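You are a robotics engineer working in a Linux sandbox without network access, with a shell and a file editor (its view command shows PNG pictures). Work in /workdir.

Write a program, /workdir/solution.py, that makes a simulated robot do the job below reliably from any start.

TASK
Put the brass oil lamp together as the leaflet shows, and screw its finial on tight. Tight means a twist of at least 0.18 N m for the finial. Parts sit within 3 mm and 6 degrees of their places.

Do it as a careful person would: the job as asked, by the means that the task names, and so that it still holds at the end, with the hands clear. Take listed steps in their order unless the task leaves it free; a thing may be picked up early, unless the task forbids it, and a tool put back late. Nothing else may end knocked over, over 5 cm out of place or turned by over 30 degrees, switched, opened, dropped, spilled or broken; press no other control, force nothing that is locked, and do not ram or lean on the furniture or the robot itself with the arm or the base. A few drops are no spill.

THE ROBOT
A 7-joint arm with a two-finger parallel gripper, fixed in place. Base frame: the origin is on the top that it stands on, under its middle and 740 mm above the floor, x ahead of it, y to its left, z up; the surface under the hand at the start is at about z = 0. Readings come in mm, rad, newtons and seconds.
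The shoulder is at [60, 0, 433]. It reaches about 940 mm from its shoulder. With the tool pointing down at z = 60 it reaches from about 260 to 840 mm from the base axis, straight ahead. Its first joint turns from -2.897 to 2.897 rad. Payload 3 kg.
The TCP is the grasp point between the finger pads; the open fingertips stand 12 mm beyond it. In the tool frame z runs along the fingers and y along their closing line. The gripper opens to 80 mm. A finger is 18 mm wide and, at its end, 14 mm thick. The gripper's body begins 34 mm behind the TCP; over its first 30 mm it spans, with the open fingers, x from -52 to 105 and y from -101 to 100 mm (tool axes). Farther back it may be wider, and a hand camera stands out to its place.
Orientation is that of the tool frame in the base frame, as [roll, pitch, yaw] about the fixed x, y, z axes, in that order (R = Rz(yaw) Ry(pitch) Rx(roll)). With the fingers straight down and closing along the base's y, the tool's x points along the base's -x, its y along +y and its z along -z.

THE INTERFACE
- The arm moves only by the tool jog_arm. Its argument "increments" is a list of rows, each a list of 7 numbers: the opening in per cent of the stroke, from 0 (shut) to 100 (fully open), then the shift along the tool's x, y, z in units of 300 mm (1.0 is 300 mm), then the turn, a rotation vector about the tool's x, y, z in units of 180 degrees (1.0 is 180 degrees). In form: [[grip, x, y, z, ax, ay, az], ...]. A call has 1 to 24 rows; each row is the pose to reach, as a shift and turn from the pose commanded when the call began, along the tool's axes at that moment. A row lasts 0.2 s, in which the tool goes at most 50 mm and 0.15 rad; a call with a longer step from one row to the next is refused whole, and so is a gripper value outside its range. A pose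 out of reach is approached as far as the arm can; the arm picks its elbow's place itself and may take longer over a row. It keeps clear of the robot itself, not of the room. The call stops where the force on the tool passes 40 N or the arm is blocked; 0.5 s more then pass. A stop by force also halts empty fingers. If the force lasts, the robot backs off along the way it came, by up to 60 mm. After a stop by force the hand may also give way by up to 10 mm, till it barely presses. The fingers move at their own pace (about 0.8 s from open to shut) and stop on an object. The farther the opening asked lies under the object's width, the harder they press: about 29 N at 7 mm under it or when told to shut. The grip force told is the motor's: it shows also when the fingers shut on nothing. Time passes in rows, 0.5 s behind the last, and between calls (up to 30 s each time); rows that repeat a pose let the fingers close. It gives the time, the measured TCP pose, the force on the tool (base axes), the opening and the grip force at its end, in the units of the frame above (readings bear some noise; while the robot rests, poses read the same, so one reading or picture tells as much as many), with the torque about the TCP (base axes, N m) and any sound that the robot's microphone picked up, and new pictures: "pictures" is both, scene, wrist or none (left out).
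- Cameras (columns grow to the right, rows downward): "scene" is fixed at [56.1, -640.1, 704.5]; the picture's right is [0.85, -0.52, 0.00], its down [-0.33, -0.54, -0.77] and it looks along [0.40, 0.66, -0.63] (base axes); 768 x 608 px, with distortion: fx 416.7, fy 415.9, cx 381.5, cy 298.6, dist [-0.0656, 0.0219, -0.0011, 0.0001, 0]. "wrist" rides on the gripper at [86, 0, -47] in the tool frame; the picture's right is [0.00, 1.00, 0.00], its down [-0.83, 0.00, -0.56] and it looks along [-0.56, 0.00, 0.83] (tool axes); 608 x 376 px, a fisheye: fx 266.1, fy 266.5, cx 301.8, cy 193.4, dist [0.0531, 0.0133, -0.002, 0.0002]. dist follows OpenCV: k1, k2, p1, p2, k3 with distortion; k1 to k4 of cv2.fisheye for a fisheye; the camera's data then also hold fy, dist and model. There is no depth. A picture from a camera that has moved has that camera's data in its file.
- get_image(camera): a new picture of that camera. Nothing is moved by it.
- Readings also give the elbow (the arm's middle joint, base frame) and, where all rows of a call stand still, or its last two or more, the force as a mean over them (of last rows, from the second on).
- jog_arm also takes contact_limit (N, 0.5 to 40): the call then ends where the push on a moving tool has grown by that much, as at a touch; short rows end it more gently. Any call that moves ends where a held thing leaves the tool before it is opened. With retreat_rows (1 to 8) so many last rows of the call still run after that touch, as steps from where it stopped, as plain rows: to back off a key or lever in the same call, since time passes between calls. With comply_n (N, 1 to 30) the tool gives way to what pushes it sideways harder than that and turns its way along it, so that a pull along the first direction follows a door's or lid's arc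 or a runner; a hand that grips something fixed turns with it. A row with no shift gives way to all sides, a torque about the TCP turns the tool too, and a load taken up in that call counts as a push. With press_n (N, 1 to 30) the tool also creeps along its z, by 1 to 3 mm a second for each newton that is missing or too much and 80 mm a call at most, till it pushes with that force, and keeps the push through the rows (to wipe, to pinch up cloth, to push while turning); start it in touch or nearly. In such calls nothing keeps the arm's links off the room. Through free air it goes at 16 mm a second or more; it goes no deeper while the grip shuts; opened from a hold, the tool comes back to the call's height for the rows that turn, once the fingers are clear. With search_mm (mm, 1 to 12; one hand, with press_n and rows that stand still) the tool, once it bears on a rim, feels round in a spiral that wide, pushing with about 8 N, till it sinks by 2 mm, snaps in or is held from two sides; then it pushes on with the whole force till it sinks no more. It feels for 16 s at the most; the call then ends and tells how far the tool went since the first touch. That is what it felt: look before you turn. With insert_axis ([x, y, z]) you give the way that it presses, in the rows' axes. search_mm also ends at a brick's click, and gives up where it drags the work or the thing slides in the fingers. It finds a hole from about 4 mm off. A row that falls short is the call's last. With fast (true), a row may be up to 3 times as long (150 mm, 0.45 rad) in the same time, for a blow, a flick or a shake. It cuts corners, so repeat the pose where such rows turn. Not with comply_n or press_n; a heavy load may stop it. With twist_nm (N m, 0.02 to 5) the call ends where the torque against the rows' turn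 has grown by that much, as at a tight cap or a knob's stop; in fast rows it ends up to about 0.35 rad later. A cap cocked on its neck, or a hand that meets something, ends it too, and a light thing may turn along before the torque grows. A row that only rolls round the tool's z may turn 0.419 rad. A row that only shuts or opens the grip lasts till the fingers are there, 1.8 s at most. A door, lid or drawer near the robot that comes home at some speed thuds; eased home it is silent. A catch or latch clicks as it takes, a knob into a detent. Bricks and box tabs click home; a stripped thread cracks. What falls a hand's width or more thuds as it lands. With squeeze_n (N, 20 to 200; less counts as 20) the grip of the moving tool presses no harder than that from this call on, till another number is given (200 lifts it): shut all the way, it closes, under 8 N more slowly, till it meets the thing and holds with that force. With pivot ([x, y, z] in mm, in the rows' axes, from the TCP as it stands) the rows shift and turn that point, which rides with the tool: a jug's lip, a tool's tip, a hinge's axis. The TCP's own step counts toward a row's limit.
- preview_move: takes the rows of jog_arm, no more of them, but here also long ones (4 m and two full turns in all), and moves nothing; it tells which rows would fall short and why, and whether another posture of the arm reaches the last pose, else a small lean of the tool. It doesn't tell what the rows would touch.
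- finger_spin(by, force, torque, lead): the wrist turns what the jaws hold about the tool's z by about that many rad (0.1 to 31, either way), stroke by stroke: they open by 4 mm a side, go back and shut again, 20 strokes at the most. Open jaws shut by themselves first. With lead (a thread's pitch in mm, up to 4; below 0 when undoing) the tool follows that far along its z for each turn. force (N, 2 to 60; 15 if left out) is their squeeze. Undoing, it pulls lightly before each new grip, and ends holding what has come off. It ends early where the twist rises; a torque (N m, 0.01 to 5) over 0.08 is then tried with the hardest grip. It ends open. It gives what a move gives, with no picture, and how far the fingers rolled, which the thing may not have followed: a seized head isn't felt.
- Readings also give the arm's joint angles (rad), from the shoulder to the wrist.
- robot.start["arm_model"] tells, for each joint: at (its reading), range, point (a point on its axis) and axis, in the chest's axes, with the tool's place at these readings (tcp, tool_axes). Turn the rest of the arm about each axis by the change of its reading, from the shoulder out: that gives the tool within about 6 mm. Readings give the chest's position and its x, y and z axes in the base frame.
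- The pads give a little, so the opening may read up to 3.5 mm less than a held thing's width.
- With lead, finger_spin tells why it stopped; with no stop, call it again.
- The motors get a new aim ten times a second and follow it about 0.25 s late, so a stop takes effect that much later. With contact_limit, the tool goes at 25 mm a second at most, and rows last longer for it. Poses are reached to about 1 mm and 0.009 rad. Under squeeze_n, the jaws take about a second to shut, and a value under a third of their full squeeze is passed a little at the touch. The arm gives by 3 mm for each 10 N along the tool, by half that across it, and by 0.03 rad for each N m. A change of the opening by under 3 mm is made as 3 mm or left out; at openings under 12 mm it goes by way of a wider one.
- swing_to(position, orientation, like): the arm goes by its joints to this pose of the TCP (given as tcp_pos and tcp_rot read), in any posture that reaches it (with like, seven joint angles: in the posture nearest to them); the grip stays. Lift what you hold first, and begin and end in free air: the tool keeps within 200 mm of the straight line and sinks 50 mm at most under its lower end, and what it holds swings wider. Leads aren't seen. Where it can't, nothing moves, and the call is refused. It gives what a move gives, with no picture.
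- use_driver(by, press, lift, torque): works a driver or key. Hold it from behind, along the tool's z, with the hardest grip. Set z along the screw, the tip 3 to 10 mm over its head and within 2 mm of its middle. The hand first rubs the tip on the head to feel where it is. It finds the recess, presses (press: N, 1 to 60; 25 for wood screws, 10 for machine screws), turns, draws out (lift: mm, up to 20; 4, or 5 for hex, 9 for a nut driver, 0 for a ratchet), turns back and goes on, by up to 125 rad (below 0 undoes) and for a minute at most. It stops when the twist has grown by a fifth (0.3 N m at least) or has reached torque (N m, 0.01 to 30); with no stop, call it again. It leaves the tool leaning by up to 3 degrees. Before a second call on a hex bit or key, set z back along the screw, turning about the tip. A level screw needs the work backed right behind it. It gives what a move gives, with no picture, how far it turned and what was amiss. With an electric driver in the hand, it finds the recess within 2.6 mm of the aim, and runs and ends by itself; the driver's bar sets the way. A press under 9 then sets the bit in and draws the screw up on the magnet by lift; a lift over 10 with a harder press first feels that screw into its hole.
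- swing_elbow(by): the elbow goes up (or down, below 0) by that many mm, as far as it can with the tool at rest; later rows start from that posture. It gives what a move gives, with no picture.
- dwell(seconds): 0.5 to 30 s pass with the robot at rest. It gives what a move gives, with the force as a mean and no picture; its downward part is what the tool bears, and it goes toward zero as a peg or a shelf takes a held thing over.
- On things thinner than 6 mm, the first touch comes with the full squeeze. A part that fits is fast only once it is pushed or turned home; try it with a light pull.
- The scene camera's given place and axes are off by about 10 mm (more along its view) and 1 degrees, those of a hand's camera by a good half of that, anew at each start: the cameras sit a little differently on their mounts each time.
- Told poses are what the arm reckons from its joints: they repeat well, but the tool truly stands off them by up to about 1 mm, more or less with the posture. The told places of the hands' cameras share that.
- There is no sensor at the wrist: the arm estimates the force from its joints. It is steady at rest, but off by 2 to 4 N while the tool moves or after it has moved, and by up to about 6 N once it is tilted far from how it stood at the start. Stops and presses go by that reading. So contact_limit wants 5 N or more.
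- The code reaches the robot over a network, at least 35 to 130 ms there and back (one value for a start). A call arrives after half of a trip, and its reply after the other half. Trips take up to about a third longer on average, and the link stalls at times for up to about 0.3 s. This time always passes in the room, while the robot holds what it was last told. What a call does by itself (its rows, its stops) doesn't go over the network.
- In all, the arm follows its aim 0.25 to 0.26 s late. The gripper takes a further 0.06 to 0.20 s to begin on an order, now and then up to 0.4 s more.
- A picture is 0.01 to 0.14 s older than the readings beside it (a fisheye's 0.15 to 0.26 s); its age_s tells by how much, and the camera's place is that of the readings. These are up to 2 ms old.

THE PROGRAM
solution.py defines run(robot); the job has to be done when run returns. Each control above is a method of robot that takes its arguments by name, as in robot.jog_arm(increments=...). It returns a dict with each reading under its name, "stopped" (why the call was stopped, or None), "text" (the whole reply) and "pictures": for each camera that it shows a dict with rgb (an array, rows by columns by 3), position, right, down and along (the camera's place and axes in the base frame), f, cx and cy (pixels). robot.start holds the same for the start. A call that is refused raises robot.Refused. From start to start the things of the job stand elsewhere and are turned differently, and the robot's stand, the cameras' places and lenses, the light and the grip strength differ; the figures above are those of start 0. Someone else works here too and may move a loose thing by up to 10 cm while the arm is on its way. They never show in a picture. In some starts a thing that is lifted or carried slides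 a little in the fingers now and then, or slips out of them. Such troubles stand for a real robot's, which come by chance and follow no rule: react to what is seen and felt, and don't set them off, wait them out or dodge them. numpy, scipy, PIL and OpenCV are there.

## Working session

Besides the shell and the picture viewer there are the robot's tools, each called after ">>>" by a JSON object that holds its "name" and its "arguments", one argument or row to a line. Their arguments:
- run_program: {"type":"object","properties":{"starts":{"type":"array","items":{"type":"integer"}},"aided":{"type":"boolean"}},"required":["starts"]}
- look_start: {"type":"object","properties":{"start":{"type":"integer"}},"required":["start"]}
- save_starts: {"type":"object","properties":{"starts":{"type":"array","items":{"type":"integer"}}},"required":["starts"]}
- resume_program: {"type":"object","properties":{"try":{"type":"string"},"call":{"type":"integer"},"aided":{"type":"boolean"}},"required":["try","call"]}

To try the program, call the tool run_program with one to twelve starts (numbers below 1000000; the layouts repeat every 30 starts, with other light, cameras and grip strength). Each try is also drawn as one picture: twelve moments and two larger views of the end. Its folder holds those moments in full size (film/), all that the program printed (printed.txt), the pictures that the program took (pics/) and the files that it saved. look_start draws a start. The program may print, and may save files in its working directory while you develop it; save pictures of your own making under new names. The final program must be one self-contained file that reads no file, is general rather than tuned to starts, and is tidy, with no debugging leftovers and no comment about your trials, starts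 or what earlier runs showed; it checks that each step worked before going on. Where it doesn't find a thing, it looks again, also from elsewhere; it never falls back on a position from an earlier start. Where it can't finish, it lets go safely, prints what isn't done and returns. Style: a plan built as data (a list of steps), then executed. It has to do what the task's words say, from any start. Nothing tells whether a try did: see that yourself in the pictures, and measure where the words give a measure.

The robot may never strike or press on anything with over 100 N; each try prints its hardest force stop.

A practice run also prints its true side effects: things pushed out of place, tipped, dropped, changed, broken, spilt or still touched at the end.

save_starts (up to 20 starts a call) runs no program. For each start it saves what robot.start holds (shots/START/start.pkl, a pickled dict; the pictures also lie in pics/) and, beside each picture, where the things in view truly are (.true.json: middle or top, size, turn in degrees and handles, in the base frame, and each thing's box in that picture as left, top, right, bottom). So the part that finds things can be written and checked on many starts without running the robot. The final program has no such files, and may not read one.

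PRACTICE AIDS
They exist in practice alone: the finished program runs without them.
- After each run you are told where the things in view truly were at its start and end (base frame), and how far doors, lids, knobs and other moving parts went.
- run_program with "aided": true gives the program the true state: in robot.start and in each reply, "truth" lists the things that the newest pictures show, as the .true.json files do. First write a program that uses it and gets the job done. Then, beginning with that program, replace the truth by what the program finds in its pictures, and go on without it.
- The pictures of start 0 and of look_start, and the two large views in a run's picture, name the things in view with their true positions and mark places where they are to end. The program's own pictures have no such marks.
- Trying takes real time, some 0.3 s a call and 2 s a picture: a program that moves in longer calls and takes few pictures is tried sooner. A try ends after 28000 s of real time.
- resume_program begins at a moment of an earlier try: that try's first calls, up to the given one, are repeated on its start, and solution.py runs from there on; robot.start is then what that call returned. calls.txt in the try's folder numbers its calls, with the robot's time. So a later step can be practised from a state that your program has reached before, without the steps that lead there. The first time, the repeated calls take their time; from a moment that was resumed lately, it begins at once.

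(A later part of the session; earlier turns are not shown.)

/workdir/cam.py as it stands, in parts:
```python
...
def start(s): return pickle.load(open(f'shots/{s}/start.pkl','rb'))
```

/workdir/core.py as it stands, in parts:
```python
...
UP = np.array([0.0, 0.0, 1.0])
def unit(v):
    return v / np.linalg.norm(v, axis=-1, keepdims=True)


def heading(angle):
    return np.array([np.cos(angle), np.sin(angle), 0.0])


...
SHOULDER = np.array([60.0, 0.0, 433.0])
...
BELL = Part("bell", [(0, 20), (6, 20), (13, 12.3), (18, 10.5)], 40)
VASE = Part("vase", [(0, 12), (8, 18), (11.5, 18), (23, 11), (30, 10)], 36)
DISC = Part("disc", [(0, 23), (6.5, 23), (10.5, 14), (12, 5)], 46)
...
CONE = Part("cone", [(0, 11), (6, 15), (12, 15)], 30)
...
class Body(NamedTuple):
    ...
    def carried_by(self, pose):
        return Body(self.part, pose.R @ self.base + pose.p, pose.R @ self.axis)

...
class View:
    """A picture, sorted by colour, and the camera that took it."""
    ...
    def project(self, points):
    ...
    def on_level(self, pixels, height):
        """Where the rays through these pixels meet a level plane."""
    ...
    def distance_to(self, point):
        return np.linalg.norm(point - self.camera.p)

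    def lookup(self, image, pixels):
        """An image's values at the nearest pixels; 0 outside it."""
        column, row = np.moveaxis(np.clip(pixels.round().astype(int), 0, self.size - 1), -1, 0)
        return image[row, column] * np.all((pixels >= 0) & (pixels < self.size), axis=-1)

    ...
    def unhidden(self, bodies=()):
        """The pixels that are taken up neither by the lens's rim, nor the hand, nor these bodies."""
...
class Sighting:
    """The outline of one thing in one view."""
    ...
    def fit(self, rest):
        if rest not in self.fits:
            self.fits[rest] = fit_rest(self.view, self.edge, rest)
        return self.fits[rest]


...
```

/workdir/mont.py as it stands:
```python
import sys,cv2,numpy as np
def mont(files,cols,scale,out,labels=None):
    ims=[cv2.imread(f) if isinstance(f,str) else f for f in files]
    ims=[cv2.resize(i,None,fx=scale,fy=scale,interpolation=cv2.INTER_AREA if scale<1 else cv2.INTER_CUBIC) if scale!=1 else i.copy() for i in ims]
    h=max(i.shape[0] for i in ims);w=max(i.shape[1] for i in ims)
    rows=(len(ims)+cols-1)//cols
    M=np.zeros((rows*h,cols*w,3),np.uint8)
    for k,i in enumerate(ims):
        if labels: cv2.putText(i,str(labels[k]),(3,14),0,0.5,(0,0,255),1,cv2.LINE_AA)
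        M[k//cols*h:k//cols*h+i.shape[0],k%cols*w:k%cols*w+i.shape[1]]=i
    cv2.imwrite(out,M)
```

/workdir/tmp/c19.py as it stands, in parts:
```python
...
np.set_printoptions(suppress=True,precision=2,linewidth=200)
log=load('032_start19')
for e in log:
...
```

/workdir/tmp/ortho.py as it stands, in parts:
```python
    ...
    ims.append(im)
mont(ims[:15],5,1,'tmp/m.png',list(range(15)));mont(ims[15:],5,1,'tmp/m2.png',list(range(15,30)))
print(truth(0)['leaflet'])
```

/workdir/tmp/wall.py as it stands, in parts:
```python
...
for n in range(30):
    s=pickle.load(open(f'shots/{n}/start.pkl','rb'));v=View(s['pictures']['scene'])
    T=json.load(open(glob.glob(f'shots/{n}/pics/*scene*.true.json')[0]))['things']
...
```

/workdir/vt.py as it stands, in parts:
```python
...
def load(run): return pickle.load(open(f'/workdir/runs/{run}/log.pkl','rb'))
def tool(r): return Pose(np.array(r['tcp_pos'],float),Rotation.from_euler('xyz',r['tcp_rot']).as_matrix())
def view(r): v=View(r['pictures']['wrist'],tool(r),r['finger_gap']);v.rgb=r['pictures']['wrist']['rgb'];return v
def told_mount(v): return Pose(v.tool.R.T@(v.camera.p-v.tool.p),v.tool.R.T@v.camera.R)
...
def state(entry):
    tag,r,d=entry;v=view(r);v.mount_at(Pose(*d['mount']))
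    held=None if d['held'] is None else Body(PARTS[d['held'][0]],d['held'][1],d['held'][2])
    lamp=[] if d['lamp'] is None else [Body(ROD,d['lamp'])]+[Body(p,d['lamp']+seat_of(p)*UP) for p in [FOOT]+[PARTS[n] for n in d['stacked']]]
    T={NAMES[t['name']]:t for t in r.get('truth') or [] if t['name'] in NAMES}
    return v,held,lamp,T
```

View /workdir/tmp/m.png

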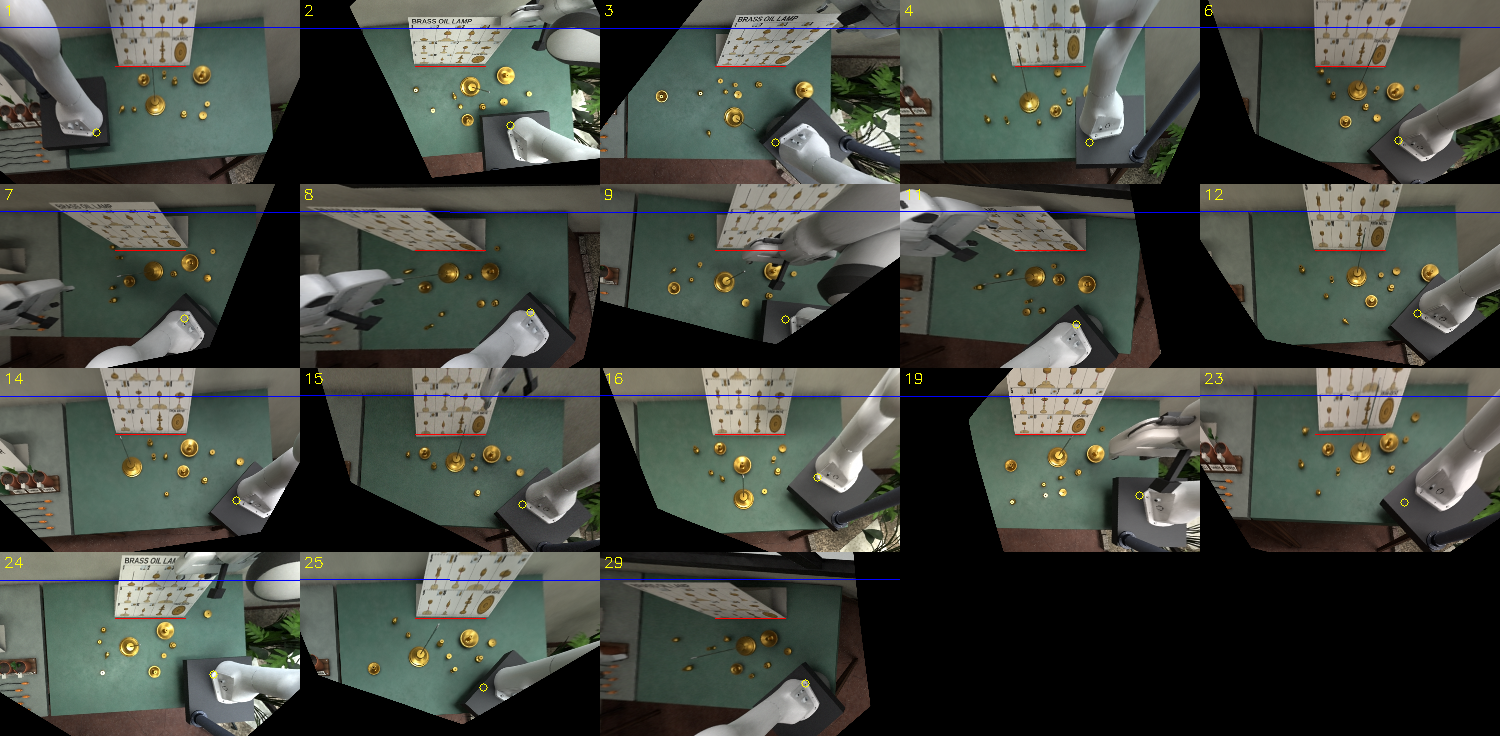

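```bash
cd /workdir; cat > tmp/w2.py <<'E'
import sys,json,glob; sys.path.insert(0,'/workdir')
from vt import *
log=load('032_start19');ims=[]
c=[e for e in log if 'sits_at' in e[0] or 'survey' in e[0]]
for e in c[:12]:
    im=e[1]['pictures']['wrist']['rgb'][...,::-1].copy();cv2.putText(im,'%.0f'%e[1]['time'],(5,20),0,.7,(0,255,255),2);ims.append(im)
cv2.imwrite('tmp/m.png',np.vstack([np.hstack(ims[i:i+3]) for i in range(0,12,3)]))
ims=[]
for n in (19,8,11,29,3,24):
    s=pickle.load(open(f'shots/{n}/start.pkl','rb'));ims.append(s['pictures']['scene']['rgb'][...,::-1])
cv2.imwrite('tmp/m2.png',cv2.resize(np.vstack([np.hstack(ims[i:i+3]) for i in range(0,6,3)]),None,fx=.75,fy=.75))
E
python3 tmp/w2.py
```

```text
(no output)
```

View /workdir/tmp/m2.png

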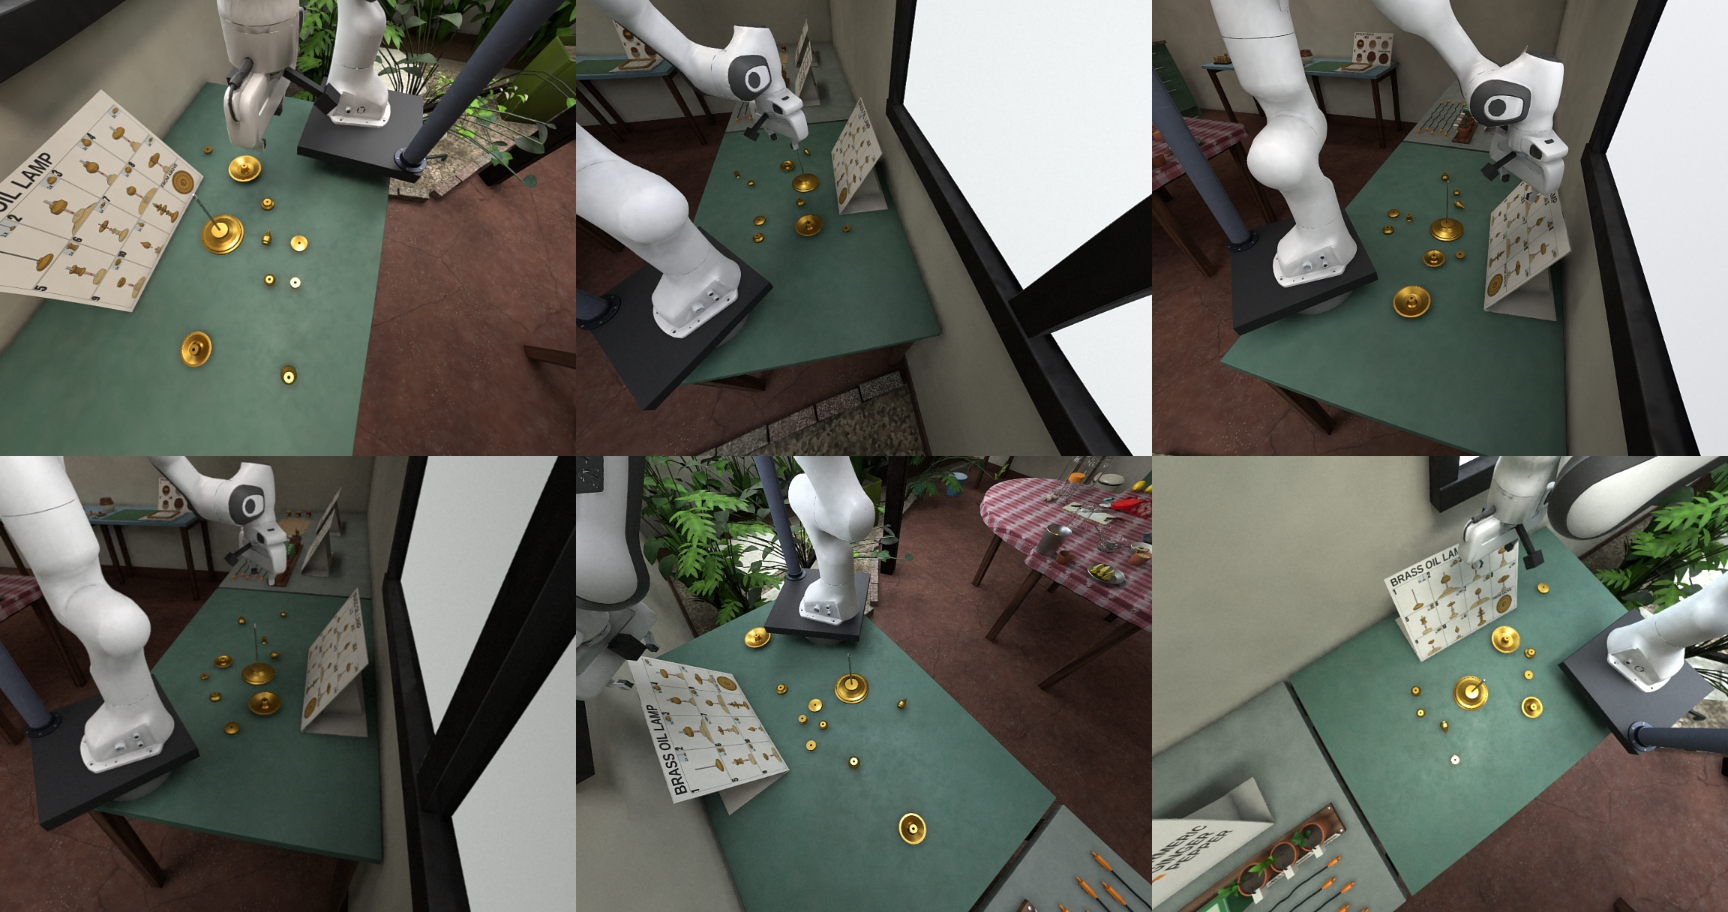

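View /workdir/tmp/m.png

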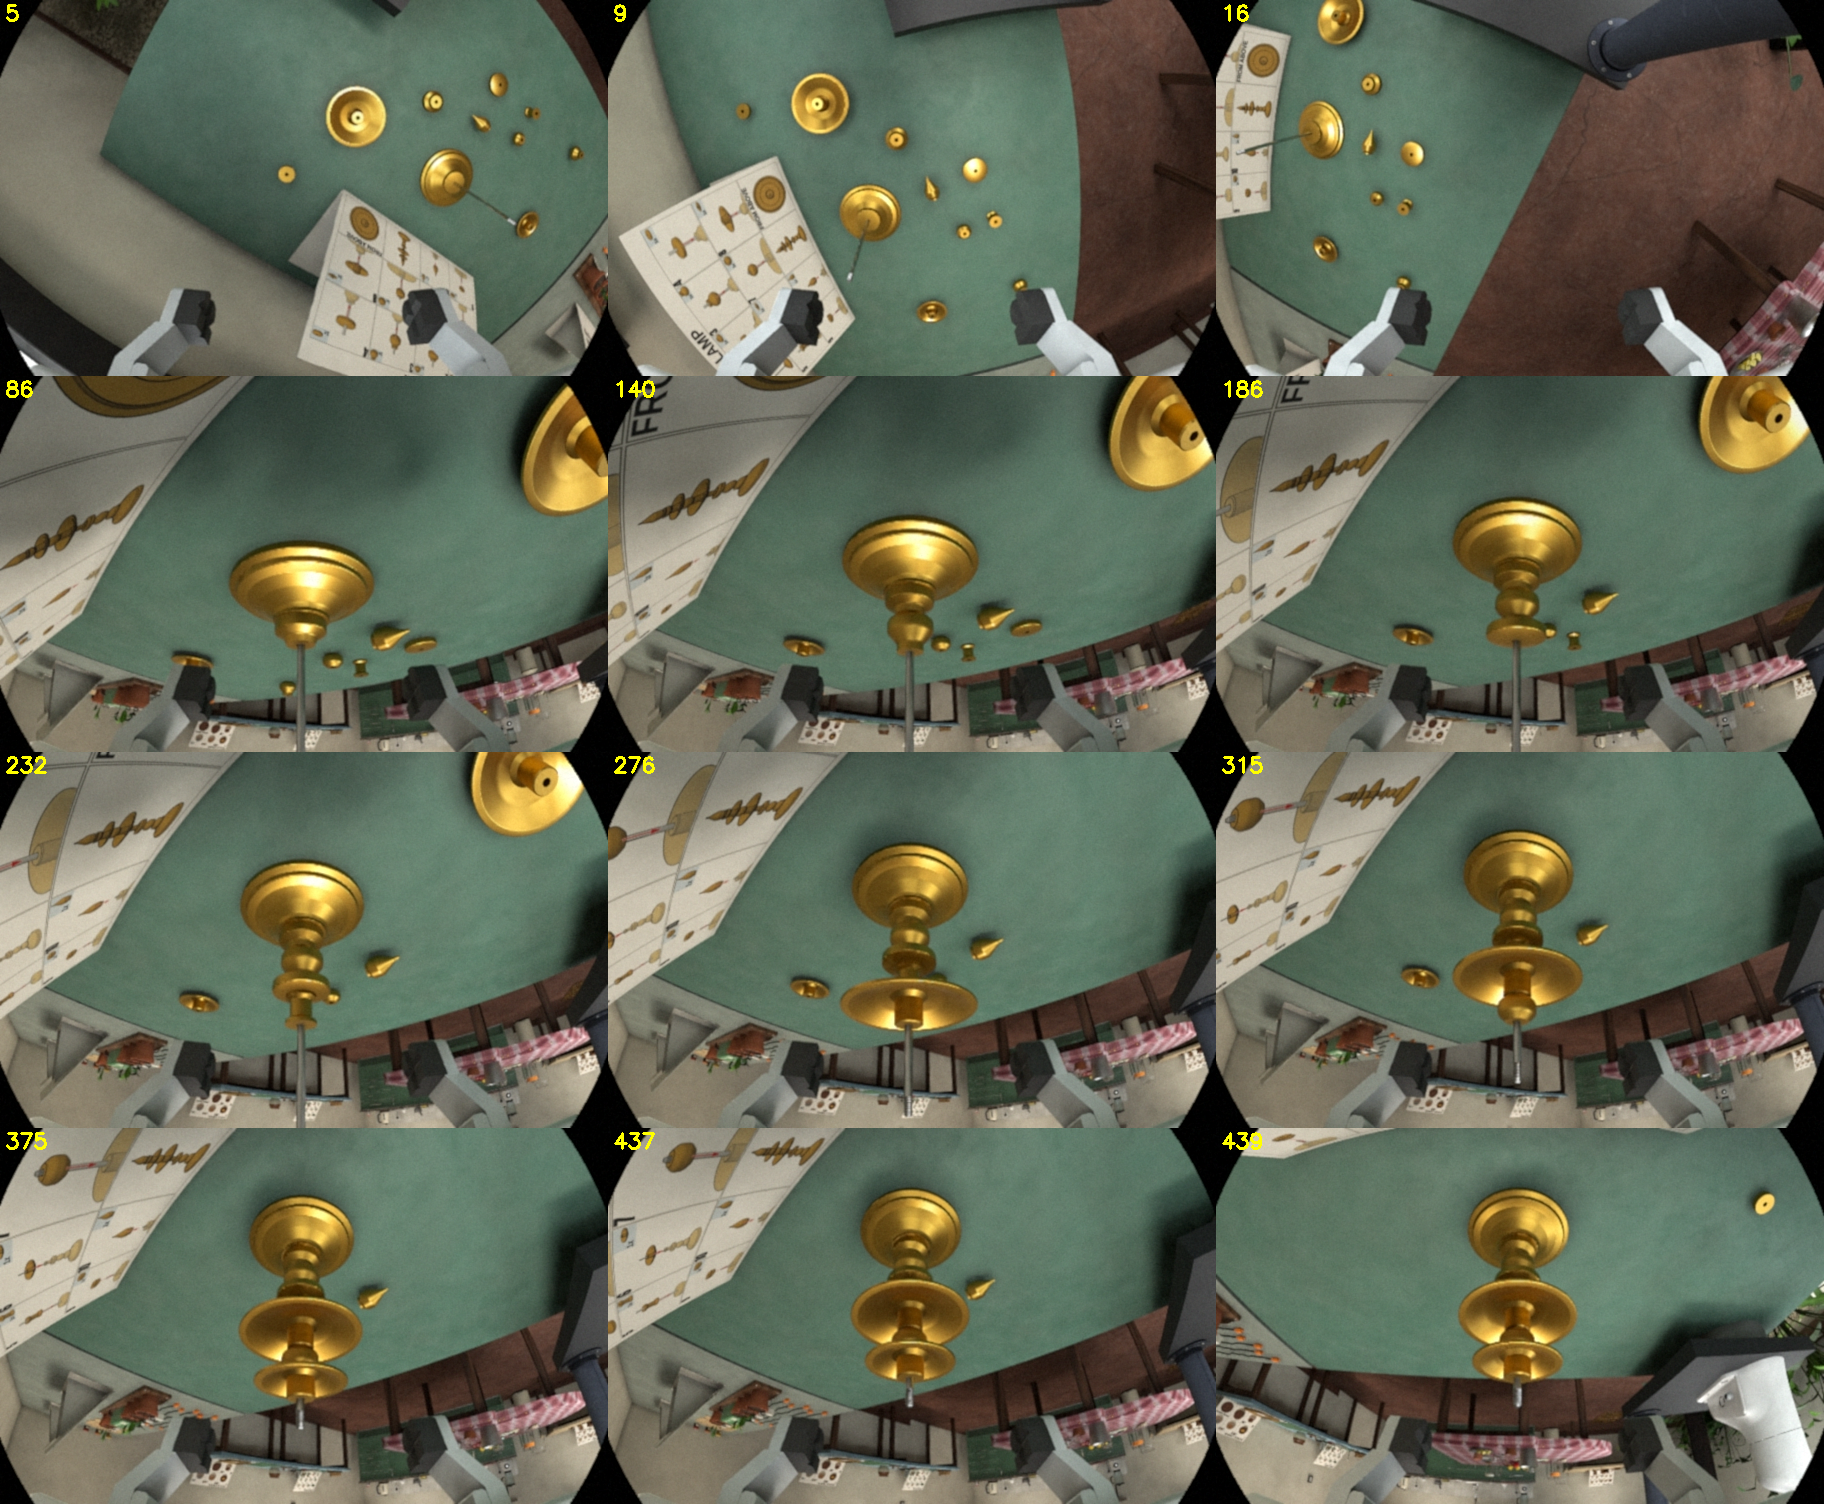

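```bash
cd /workdir; cat > tmp/w3.py <<'E'
import sys,json,glob; sys.path.insert(0,'/workdir')
from vt import *
np.set_printoptions(suppress=True,precision=1,linewidth=200)
def rays(v,px):
    p=v.on_level(np.array(px,float),v.camera.p[2]-100);return unit(p-v.camera.p)
# corner of the frame (lower, far end) in layouts, in wall coordinates from the table edge
ims=[]
for n in (19,8,11,29,24):
    s=pickle.load(open(f'shots/{n}/start.pkl','rb'));v=View(s['pictures']['scene'])
    T=json.load(open(glob.glob(f'shots/{n}/pics/*scene*.true.json')[0]))['things']
    L=[t for t in T if t['name']=='leaflet'][0];c=np.array(L['centre'])*[1,1,0];y=np.radians(L['yaw'])
    back=heading(y+np.pi/2)
    if back@(c-SHOULDER*[1,1,0])<0: back=-back
    side=np.cross(UP,back);edge=c-96.5*back
    print(n,L['yaw'],'cam',(v.camera.p-edge)@np.array([side,back,UP]).T)
    im=v.rgb[...,::-1].copy()
    for b,z,col in((232,0,(255,0,0)),(232,260,(0,255,0)),(182,260,(0,0,255)),(182,310,(0,255,255)),(232,310,(255,255,0))):
        P=edge+b*back+z*UP+np.linspace(-500,500,50)[:,None]*side
        ok=(P-v.camera.p)@v.camera.R[:,2]>100
        cv2.polylines(im,[v.project(P[ok]).astype(np.int32)],False,col,1)
    ims.append(im)
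    if n==19:
        w=state(load('032_start19')[0])[0];im=np.zeros_like(im);im[:376,:608]=w.rgb[...,::-1]
        for b,z,col in((232,0,(255,0,0)),(232,260,(0,255,0)),(182,260,(0,0,255)),(182,310,(0,255,255)),(232,310,(255,255,0))):
            P=edge+b*back+z*UP+np.linspace(-500,200,50)[:,None]*side
            cv2.polylines(im,[w.project(P).astype(np.int32)],False,col,1)
        ims.append(im)
cv2.imwrite('tmp/m2.png',cv2.resize(np.vstack([np.hstack(ims[i:i+3]) for i in range(0,6,3)]),None,fx=.75,fy=.75))
E
python3 tmp/w3.py
```

```text
19 -89.0 cam [ 107.3 -360.9  540.2]
8 -136.0 cam [-825.8  -17.4  702.2]
11 -129.0 cam [-658.6  -41.3  703.9]
29 -131.0 cam [-816.8   28.2  704.2]
24 -93.0 cam [ 277.8 -204.8  699.3]
```

View /workdir/tmp/m2.png

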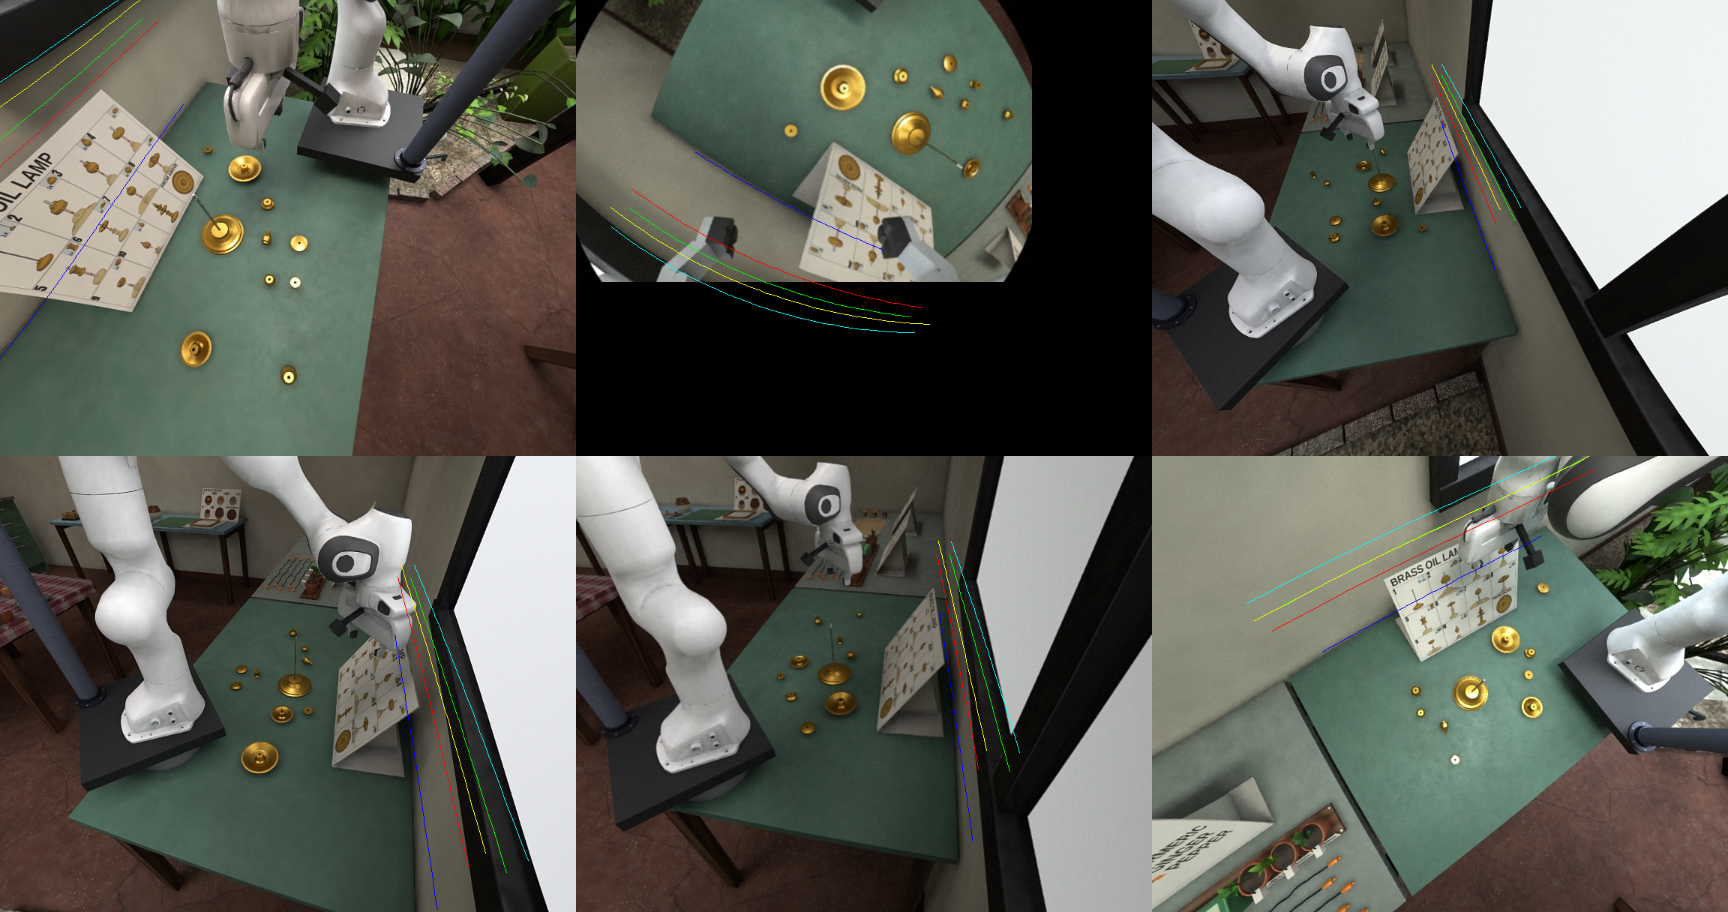

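```bash
cd /workdir; for n in 15 16 19 20 21 23 24 25 27 28 29; do echo "== $n"; grep -a "screw_tight\|  yaw" runs/032_start$n/trace.txt | grep -v "  pic" | head -11 | cut -c1-230 | sed 's/finger_spin screw_tight//; s/the commanded pose.*//; s/F \[[^]]*\]//' | awk '/yaw/{printf "[%s %s N%s] ", $3,$4,$6; next}{print ""; print substr($0,1,150)}'; echo; done
```

```text
== 15

 558.8   !  tcp [527.1 131.1 214.9] gap 41.6    13.998
[30.0 48.0 N0.1] 
 615.1   !  tcp [526.9 131.2 213.1] gap 41.6    13.998
[-53.0 48.0 N0.0] 
 652.8   !  tcp [527.3 131.  211.8] gap 41.3  the twist at the wrist rose to the torque asked for  4.311
[67.0 48.0 N0.1] 
 672.3   !  tcp [527.  130.9 214.1] gap 41.3  the twist at the wrist rose to the torque asked for  0.977
[66.0 48.0 N0.1] [42.0 48.0 N32.0] [41.0 48.0 N31.6] [40.0 48.0 N32.2] 
== 16

 619.7   !  tcp [302.2 388.9 215.6] gap 41.4    13.998
[-99.0 -68.0 N0.0] 
 682.8   !  tcp [301.9 388.7 213.6] gap 41.4    13.998
[179.0 -68.0 N0.0] 
 714.3   !  tcp [301.7 388.7 212.4] gap 41.0  the twist at the wrist rose to the torque asked for  3.91
[-61.0 -68.0 N0.1] 
 729.1   !  tcp [302.3 388.8 214.2] gap 41.4  the twist at the wrist rose to the torque asked for  0.017
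[-65.0 -68.0 N0.1] [-90.0 -68.0 N34.0] [-93.0 -68.0 N34.4] [-93.0 -68.0 N33.3] 
== 19

 649.9   !  tcp [280.1 493.9 216. ] gap 41.4    13.998
[-81.0 -138.0 N0.1] 
 707.1   !  tcp [280.7 493.8 214. ] gap 41.4    13.998
[-163.0 -138.0 N0.1] 
 737.1   !  tcp [280.4 494.1 212.7] gap 41.4  the twist at the wrist rose to the torque asked for  3.473
[-37.0 -138.0 N0.0] 
 754.0   !  tcp [279.7 494.3 213.7] gap 41.4  the twist at the wrist rose to the torque asked for  0.384
[-50.0 -138.0 N0.1] [-77.0 -138.0 N30.5] [-80.0 -138.0 N31.4] [-81.0 -138.0 N30.8] 
== 20

 617.5   !  tcp [496.5 264.8 215.5] gap 41.6    13.998
[-87.0 86.0 N0.0] 
 672.6   !  tcp [496.3 265.  212.6] gap 41.6    13.998
[-168.0 86.0 N0.2] 
 715.1   !  tcp [496.5 264.9 212.8] gap 41.2  the twist at the wrist rose to the torque asked for  5.236
[-55.0 86.0 N0.0] 
 787.0   !  tcp [496.8 264.7 214. ] gap 40.8    13.998
[-63.0 85.0 N0.0] 
 850.7   !  tcp [496.1 264.2 215.3] gap 41.6    13.439
[-68.0 84.0 N0.1] 
 936.4   !  tcp [495.6 263.9 214.8] gap 41.6    13.998

== 21

 604.2   !  tcp [435.4 173.3 215. ] gap 41.5    13.998
[-11.0 -51.0 N0.0] 
 658.3   !  tcp [435.6 173.2 212.2] gap 41.3    13.998
[-97.0 -51.0 N0.0] 
 700.2   !  tcp [436.9 173.8 214.6] gap 41.3  the twist at the wrist rose to the torque asked for  5.882
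[10.0 -51.0 N0.0] 
 731.6   !  tcp [435.7 173.3 214.1] gap 41.2  the twist at the wrist rose to the torque asked for  3.194
[6.0 -51.0 N0.0] [5.0 -51.0 N26.3] [5.0 -51.0 N25.7] [5.0 -51.0 N25.4] 
== 23

 618.0   !  tcp [452.6  40.  214.4] gap 41.3    13.998
[-127.0 153.0 N0.1] 
 672.1   !  tcp [452.3  40.7 211.9] gap 41.3    13.998
[153.0 153.0 N0.1] 
 709.7   !  tcp [452.7  40.6 213.1] gap 41.3  the twist at the wrist rose to the torque asked for  3.718
[-96.0 153.0 N0.1] 
 727.4   !  tcp [452.7  40.6 214. ] gap 41.5  the twist at the wrist rose to the torque asked for  0.646
[-96.0 153.0 N0.0] [-112.0 153.0 N23.7] [-113.0 152.0 N23.9] [-114.0 152.0 N23.9] 
== 24

 580.3   !  tcp [236.9 492.5 216. ] gap 41.8    13.998
[-97.0 -169.0 N0.0] 
 637.7   !  tcp [236.8 493.  213.6] gap 41.6    13.998
[-178.0 -169.0 N0.0] 
 668.4   !  tcp [237.6 493.  212.4] gap 41.6  the twist at the wrist rose to the torque asked for  3.438
[-52.0 -169.0 N0.1] 
 743.7   !  tcp [238.3 490.1 215.3] gap 41.6    13.806
[-62.0 -170.0 N0.0] 
 786.1   !  tcp [237.1 492.3 215.1] gap 41.6  the twist at the wrist rose to the torque asked for  4.747
[-63.0 -171.0 N0.0] [-79.0 -171.0 N29.9] 
== 25

 573.0   !  tcp [472.6 131.6 214.7] gap 41.6    13.998
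[33.0 47.0 N0.1] 
 627.4   !  tcp [472.4 132.1 212.6] gap 41.6    13.998
[-49.0 47.0 N0.1] 
 664.8   !  tcp [472.5 131.8 212.5] gap 41.6  the twist at the wrist rose to the torque asked for  4.416
[67.0 47.0 N0.2] 
 696.0   !  tcp [472.2 131.6 214.5] gap 41.6  the twist at the wrist rose to the torque asked for  3.107
[58.0 46.0 N0.0] [58.0 46.0 N23.8] [57.0 46.0 N24.0] [53.0 42.0 N23.3] 
== 27

 564.9   !  tcp [428.7   4.3 215.8] gap 41.6    13.998
[-149.0 32.0 N0.1] 
 617.4   !  tcp [429.    4.2 213.5] gap 41.6    13.998
[129.0 32.0 N0.1] 
 654.1   !  tcp [428.8   4.3 213.5] gap 41.3  the twist at the wrist rose to the torque asked for  4.782
[-112.0 32.0 N0.0] 
 668.5   !  tcp [428.5   4.6 214.6] gap 41.3  the twist at the wrist rose to the torque asked for  0.035
[-119.0 32.0 N0.0] [-119.0 32.0 N21.8] [-120.0 32.0 N21.9] [-120.0 32.0 N22.1] 
== 28

 566.1   !  tcp [384.6 223.8 215.1] gap 41.8    13.998
[-106.0 -40.0 N0.1] 
 620.1   !  tcp [384.8 224.3 211.8] gap 41.5    13.998
[174.0 -40.0 N0.0] 
 662.7   !  tcp [385.6 224.3 213. ] gap 41.1  it turns too hard, or the strokes slip, at about 0.24 N m  5.952
[-68.0 -41.0 N0.0] 
 739.3   !  tcp [384.7 224.2 217.2] gap 40.5    13.998
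[-78.0 -42.0 N0.1] 
 770.1   !  tcp [384.3 224.6 217.7] gap 41.1  the twist at the wrist rose to the torque asked for  3.037
[-81.0 -42.0 N0.1] 
 831.4   !  tcp [385.1 223.8 219.9] gap 40.5    13.998

== 29

 626.6   !  tcp [470.3 134.8 216.1] gap 41.4    13.998
[11.0 -51.0 N0.1] 
 681.6   !  tcp [470.3 135.8 214.9] gap 41.4    13.998
[-70.0 -51.0 N0.1] 
 722.0   !  tcp [470.5 135.7 214. ] gap 41.4  the twist at the wrist rose to the torque asked for  5.253
[40.0 -51.0 N0.1] 
 796.9   !  tcp [470.1 135.5 215.8] gap 41.8    13.858
[36.0 -52.0 N0.0] 
 827.8   !  tcp [470.1 135.5 215.4] gap 41.4  the twist at the wrist rose to the torque asked for  3.072
[26.0 -53.0 N0.0] [16.0 -53.0 N31.0] 
```

```bash
cd /workdir; grep -a "left the tool" runs/*/trace.txt | sed 's/stopped in.*//; s/runs.//; s/.trace.txt//; s/F \[.*//' | cut -c1-170 | tail -40; grep -a -c "" runs/*/printed.txt | wc -l;  grep -a "slipped" runs/*/printed.txt | cut -c1-150 | tail -30
```

```text
025_start5: 152.4   ! jog_arm thread>fetch>take>leave>move tcp [544.5 209.4  62.8] gap 9.7 
027_start2: 206.3   ! jog_arm thread>fetch>take>leave>move tcp [157.1 497.   61.3] gap 0.0 
027_start2: 245.3   ! swing_to thread>enter>sight>visit>travel tcp [246.8 508.5 146.7] gap 0.0 
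027_start2: 439.7   ! jog_arm thread>fetch>take>leave>move tcp [372.   -5.2  62.5] gap 0.0 
027_start22: 492.5   ! jog_arm start_thread>fetch>stand_up>take>leave>move tcp [206.7 476.9  79.9] gap 0.0 
027_start22: 612.8   ! jog_arm start_thread>fetch>stand_up>take>leave>move tcp [-27.4 455.8  97.6] gap 0.0 
027_start5: 317.9   ! jog_arm thread>fetch>take>leave>move tcp [191.4 267.   56.7] gap 0.0 
027_start5: 351.8   ! jog_arm thread>fetch>take>leave>move tcp [204.5 267.5  63.6] gap 0.0 
030_start6: 477.1   ! jog_arm start_thread>fetch>take>leave>move tcp [535.7 207.  121.3] gap 0.0 
032_start15: 817.1   ! jog_arm screw_tight tcp [527.5 123.1 213.8] gap 0.0 
032_start15: 848.9   ! jog_arm screw_tight tcp [525.8 126.8 213.7] gap 0.0 
032_start16: 443.6   ! jog_arm start_thread>fetch>take>leave>move tcp [381.4 114.9 131.6] gap 0.0 
032_start17: 248.9   ! jog_arm thread>fetch>take>leave>move tcp [ 338.  -178.1   62.1] gap 0.0 
032_start19: 427.8   ! jog_arm thread>fetch>take>leave>move tcp [394.5 186.3  81.3] gap 0.0 
032_start20: 346.1   ! jog_arm thread>fetch>take>leave>move tcp [700.2 154.4 116.9] gap 0.0 
032_start20:1151.0   ! jog_arm screw_tight tcp [503.  262.9 214.3] gap 0.0 
032_start21: 215.4   ! jog_arm thread>fetch>take>leave>move tcp [411.4  20.2  51.8] gap 0.0 
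032_start23: 791.1   ! jog_arm screw_tight tcp [458.9  36.9 215.3] gap 0.0 
032_start23: 879.1   ! jog_arm screw_tight tcp [448.   38.4 212.8] gap 0.0 
032_start25: 729.5   ! jog_arm screw_tight tcp [473.7 127.6 213.2] gap 0.0 
032_start29: 207.3   ! swing_to thread>enter>sight>visit>travel tcp [539.9 259.  168. ] gap 0.0 
64
runs/013_start13/printed.txt:END it slipped out
runs/025_start5/printed.txt:put the disc on the rod: the disc slipped out of the fingers
runs/027_start2/printed.txt:put the spool on the rod: the spool slipped out of the fingers
runs/027_start2/printed.txt:put the spool on the rod: the spool slipped out of the fingers
runs/027_start2/printed.txt:put the large dish on the rod: the large dish slipped out of the fingers
runs/027_start22/printed.txt:start the finial on its thread: the finial slipped out of the fingers
runs/027_start22/printed.txt:start the finial on its thread: the finial slipped out of the fingers
runs/027_start5/printed.txt:put the small dish on the rod: the small dish slipped out of the fingers
runs/027_start5/printed.txt:put the small dish on the rod: the small dish slipped out of the fingers
runs/030_start6/printed.txt:start the finial on its thread: the finial slipped out of the fingers
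runs/032_start16/printed.txt:start the finial on its thread: the finial slipped out of the fingers
runs/032_start17/printed.txt:put the large dish on the rod: the large dish slipped out of the fingers
runs/032_start19/printed.txt:put the cone on the rod: the cone slipped out of the fingers
runs/032_start20/printed.txt:put the small dish on the rod: the small dish slipped out of the fingers
runs/032_start21/printed.txt:put the spool on the rod: the spool slipped out of the fingers
runs/032_start29/printed.txt:put the spool on the rod: the spool slipped out of the fingers
```

```bash
cd /workdir; cat > tmp/inv.py <<'E'
import sys,json,glob; sys.path.insert(0,'/workdir')
from vt import *
from collections import defaultdict
np.set_printoptions(suppress=True,precision=2,linewidth=200)
res=defaultdict(list)
for run in sys.argv[1:]:
    for e in load(run):
        if e[2]['lamp'] is None: continue
        v,held,lamp,T=state(e)
        un=v.unhidden(lamp+([] if held is None else [held.carried_by(v.tool)]))
        for b in v.blobs:
            if b.on_table.mean()>0.7 and v.lookup(un,b.edge).mean()>0.85:
                s=Sighting(v,b.edge[b.on_table]);pl=v.on_level(s.edge.mean(axis=0),10)
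                if v.distance_to(pl)>min(700,2.2*v.camera.p[2]): continue
                for p in (BELL,VASE,DISC,CONE):
                    t=T.get(p)
                    if t and t['tilt']==0 and t['centre'][2]<20 and np.hypot(*(pl-t['centre'])[:2])<15:
                        c=[s.fit(r).cost for r in p.rests]
                        el=np.degrees(np.arcsin(unit(v.camera.p-pl)[2]))
                        res[p.name].append((el,v.distance_to(pl),c[0],c[-1]-c[0],min(c[1:-1])-c[0]))
for k,r in res.items():
    r=np.array(r);print(k,len(r))
    for lo,hi in((0,45),(45,60),(60,75),(75,91)):
        for d0,d1 in((0,200),(200,800)):
            m=(r[:,0]>=lo)&(r[:,0]<hi)&(r[:,1]>=d0)&(r[:,1]<d1)
            if m.any(): print('  el',lo,'d',d0,m.sum(),'up',np.median(r[m,2]).round(2),'inv-up',np.percentile(r[m,3],[0,10,50]),'other-up',np.percentile(r[m,4],[0,10,50]))
E
OMP_NUM_THREADS=1 timeout 550 python3 tmp/inv.py 032_start15 032_start16 032_start19 032_start20 032_start21 032_start24 032_start29
```

```text
bell 16
  el 45 d 0 1 up -0.78 inv-up [1.78 1.78 1.78] other-up [1.78 1.78 1.78]
  el 75 d 0 14 up -1.3 inv-up [1.41 1.49 1.83] other-up [1.56 1.71 2.  ]
  el 75 d 200 1 up -1.27 inv-up [1.87 1.87 1.87] other-up [1.71 1.71 1.71]
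cone 111
  el 0 d 0 4 up -0.85 inv-up [0.55 0.66 0.91] other-up [0.76 1.06 1.79]
  el 0 d 200 33 up -0.97 inv-up [0.05 0.35 0.7 ] other-up [0.61 0.87 1.25]
  el 45 d 0 6 up -0.92 inv-up [0.74 0.9  1.11] other-up [0.79 0.83 1.13]
  el 45 d 200 33 up -1.05 inv-up [0.2  0.27 0.45] other-up [0.34 0.36 0.51]
  el 60 d 0 3 up -1.25 inv-up [0.76 0.78 0.83] other-up [1.87 1.91 2.1 ]
  el 60 d 200 17 up -1.17 inv-up [0.31 0.34 0.38] other-up [1.17 1.19 1.57]
  el 75 d 0 12 up -1.21 inv-up [0.55 0.7  1.02] other-up [1.98 2.09 2.21]
  el 75 d 200 3 up -1.17 inv-up [0.43 0.44 0.49] other-up [2.13 2.14 2.17]
vase 19
  el 0 d 200 3 up -0.78 inv-up [1.07 1.11 1.25] other-up [0.04 0.06 0.13]
  el 75 d 0 12 up -1.23 inv-up [1.16 1.26 2.17] other-up [1.18 1.38 2.23]
  el 75 d 200 4 up -0.99 inv-up [0.68 0.84 1.28] other-up [0.75 0.94 1.42]
disc 31
  el 0 d 0 3 up -0.51 inv-up [0.2  0.28 0.62] other-up [1.48 1.49 1.51]
  el 0 d 200 7 up -0.64 inv-up [-0.04 -0.02  0.06] other-up [1.07 1.08 1.18]
  el 45 d 200 7 up -0.74 inv-up [-0.21 -0.2   0.08] other-up [0.52 0.58 1.22]
  el 75 d 0 12 up -0.96 inv-up [-0.13 -0.02  0.49] other-up [1.54 1.75 1.96]
  el 75 d 200 2 up -1.06 inv-up [-0.17 -0.11  0.13] other-up [1.94 1.96 2.06]
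```

```bash
cd /workdir; cp -r src tmp/src_v4; cat tmp/fake.py; cat tmp/sub.py; ls runs/*/log.pkl | tr '\n' ' '
```

```text
"""Kinematic stand-in for the robot, to try the planner on many layouts."""
import sys; sys.path.insert(0,'/workdir'); sys.path.insert(0,'/workdir/tmp')
from reach import *
import time,io,contextlib
np.set_printoptions(precision=2,suppress=True,linewidth=200)
core.fit_close=lambda v,u,b,s:b
class V:
    def __init__(s,w,tool): s.w=w;s.tool=tool;s.camera=Pose(tool.p+tool.R@w.mount.p,None)
    def unhidden(s,*a): return None
    def round_spot(s,*a): return 1
    def on_level(s,*a): return s.w.lamp.copy()
class FW(W):
    def view(s,pic,tool,o): return V(s,tool)
    def take_in(s,*a): pass
    def height_error(s,*a): return 0
    def is_free(s,spot): return room_left(np.array([[*spot[:2], 30, 50], [*spot[:2], 100, 110]]), s.obstacles()[1:]) >= 0
def loose_ik(pose,q):
    lo,hi=core.JOINT_LOW,core.JOINT_HIGH
    r=solve_joints(pose,q)
    if r is None:
        core.JOINT_LOW,core.JOINT_HIGH=lo-0.05,hi+0.05;r=solve_joints(pose,q);core.JOINT_LOW,core.JOINT_HIGH=lo,hi
    return r
class Rob:
    class Refused(Exception): pass
    def __init__(s,q): s.q=q;s.gap=80;s.start=s.rep();s.swings=0;s.job=None;s.length=0
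    def rep(s,stopped=None):
        P=tool_pose(s.q);return {'tcp_pos':P.p,'tcp_rot':Rotation.from_matrix(P.R).as_euler('xyz'),'joint angles':s.q,'finger_gap':s.gap,'stopped':stopped,'pictures':{'wrist':None}}
    def swing_to(s,position,like,orientation): s.length+=np.abs(s.q-like).max();s.q=np.array(like);s.swings+=1;return s.rep()
    def run(s,rows):
        P=tool_pose(s.q);q=s.q
        for r in rows:
            for T in tool_pose(q).between(Pose(P.p+P.R@np.array(r[1:4])*300,P.R@spin(np.array(r[4:])*np.pi)),30,.2):
                n=loose_ik(T,q)
                if n is None: return q,False
                q=n
        return q,True
    def preview_move(s,increments): return {'text':'' if s.run(increments)[1] else 'would fall short'}
    def jog_arm(s,increments,pictures=None,twist_nm=None,press_n=None,**k):
        if press_n: increments=[[increments[0][0],0,0,8/300,0,0,0]]
        if twist_nm: return s.rep('torque grew')
        s.q,ok=s.run(increments);g=increments[-1][0]*.8
        if g>0: s.gap=g
        elif s.gap>0 and 'squeeze_n' in k:
            p=s.job.aim;t=s.job.world.named.get(p)
            s.gap=(p.height if t and abs(t.body.axis@tool_pose(s.q).R[:,1])>.7 else p.width)-.6
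        return s.rep()
    def finger_spin(s,**k): s.gap=35;return s.rep('twist')
class FJ(Job):
    def __init__(s,w,rob):
        s.arm=Arm(rob);s.world=w;s.bearing=bearing_of(np.mean([t.body.base for t in w.things],axis=0))
        s.held=None;s.way_out=None;s.visited=[];s.last_seen={};s.twists_felt=0;s.wrenched=False;rob.job=s;s.notes=[]
    def take(s,p,g,w): s.aim=p;s.notes.append(p.name[:2]+g.__name__[0]);super().take(p,g,w)
    def release(s):
        b=s.held.carried_by(s.arm.pose);super().release()
        if np.hypot(*(b.base-s.world.lamp)[:2])>20:
            p=b.part;t=Thing();t.body=p.rests[0].at(*b.middle[:2]) if b.axis[2]>np.cos(p.tipping) else p.rests[1].at(*b.middle[:2],np.arctan2(b.axis[1],b.axis[0]))
            s.world.things.append(t);s.world.named[p]=t
def variant(n):
    B,_=bodies(n%30);leaf=LEAF[n%30]
    if n<30: return B,leaf
    rng=np.random.default_rng(n)
    while True:
        a=rng.uniform(-.3,.3);R=spin([0,0,a]);d=np.r_[rng.uniform(-40,40,2),0];c=B[FOOT].base
        mv=lambda p:(R@(p-c)+c+d)[:2]
        loose=[p for p in B if p is not FOOT];small=[p for p in loose if p.radius<30];to=dict(zip(small,rng.permutation(small)))
        N={p:(FINIAL.rests[1] if p is FINIAL else p.rests[0]).at(*mv(B[to.get(p,p)].middle),rng.uniform(0,6.3)) for p in B}
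        L=(mv(np.r_[leaf[0],0]),leaf[1]+np.degrees(a))
        r={p:np.linalg.norm((b.middle-SHOULDER)[:2]) for p,b in N.items()}
        if not 290<r[FOOT]<680 or max(r.values())>840: continue
        if any(STAND[0].distance(np.r_[b.middle[:2],80][None])[0]<max(18,p.radius-5) for p,b in N.items()): continue
        return N,L
def trial(n):
    B,leaf=variant(n);w=FW(B,leaf);b=bearing_of(w.lamp)
    rob=Rob(core.solve_joints(Pose(SHOULDER+400*heading(b),hand_down(b+np.pi,.25)).at_height(400),[b,0,0,2.2,0,.5,0]));j=FJ(w,rob);t=time.time();res='ok'
    out=io.StringIO()
    with contextlib.redirect_stdout(out):
        for step in PLAN[2:]:
            try: carry_out(j,step)
            except GiveUp: res='FAIL '+step.text;break
    extra=[k for k in j.notes if k[2]!="t"]
    return '%d %s %s swings %d len %.0f %.0fs %s'%(n,res,' '.join(extra),rob.swings,rob.length,time.time()-t,sorted(set(out.getvalue().splitlines())) or '')
if __name__=='__main__':
    from multiprocessing import Pool
    with Pool(int(__import__("os").environ.get("NP",2))) as P:
        for r in P.imap(trial,map(int,sys.argv[1:])): print(r,flush=True)
def sub(f,a,b):
    f='/workdir/src/'+f;s=open(f).read();assert s.count(a)==1,(f,a,s.count(a));open(f,'w').write(s.replace(a,b))
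def cut(f,a,b,new):
    f='/workdir/src/'+f;s=open(f).read();i=s.index(a);j=s.index(b,i) if b else len(s);open(f,'w').write(s[:i]+new+s[j:])
runs/004_start0/log.pkl runs/005_start12/log.pkl runs/007_start12/log.pkl runs/008_start12/log.pkl runs/010_start12/log.pkl runs/011_start12/log.pkl runs/012_start13/log.pkl runs/013_start13/log.pkl runs/014_start13/log.pkl runs/015_start13/log.pkl runs/019_start0/log.pkl runs/019_start1/log.pkl runs/019_start2/log.pkl runs/019_start3/log.pkl runs/019_start4/log.pkl runs/019_start5/log.pkl runs/019_start6/log.pkl runs/019_start7/log.pkl runs/019_start8/log.pkl runs/019_start9/log.pkl runs/020_start13/log.pkl runs/022_start13/log.pkl runs/023_start12/log.pkl runs/023_start14/log.pkl runs/025_start0/log.pkl runs/025_start1/log.pkl runs/025_start2/log.pkl runs/025_start3/log.pkl runs/025_start4/log.pkl runs/025_start5/log.pkl runs/027_start1/log.pkl runs/027_start2/log.pkl runs/027_start22/log.pkl runs/027_start26/log.pkl runs/027_start3/log.pkl runs/027_start5/log.pkl runs/030_start10/log.pkl runs/030_start11/log.pkl runs/030_start18/log.pkl runs/030_start2/log.pkl runs/030_start26/log.pkl runs/030_start6/log.pkl runs/032_start15/log.pkl runs/032_start16/log.pkl runs/032_start17/log.pkl runs/032_start19/log.pkl runs/032_start20/log.pkl runs/032_start21/log.pkl runs/032_start23/log.pkl runs/032_start24/log.pkl runs/032_start25/log.pkl runs/032_start27/log.pkl runs/032_start28/log.pkl runs/032_start29/log.pkl 
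```

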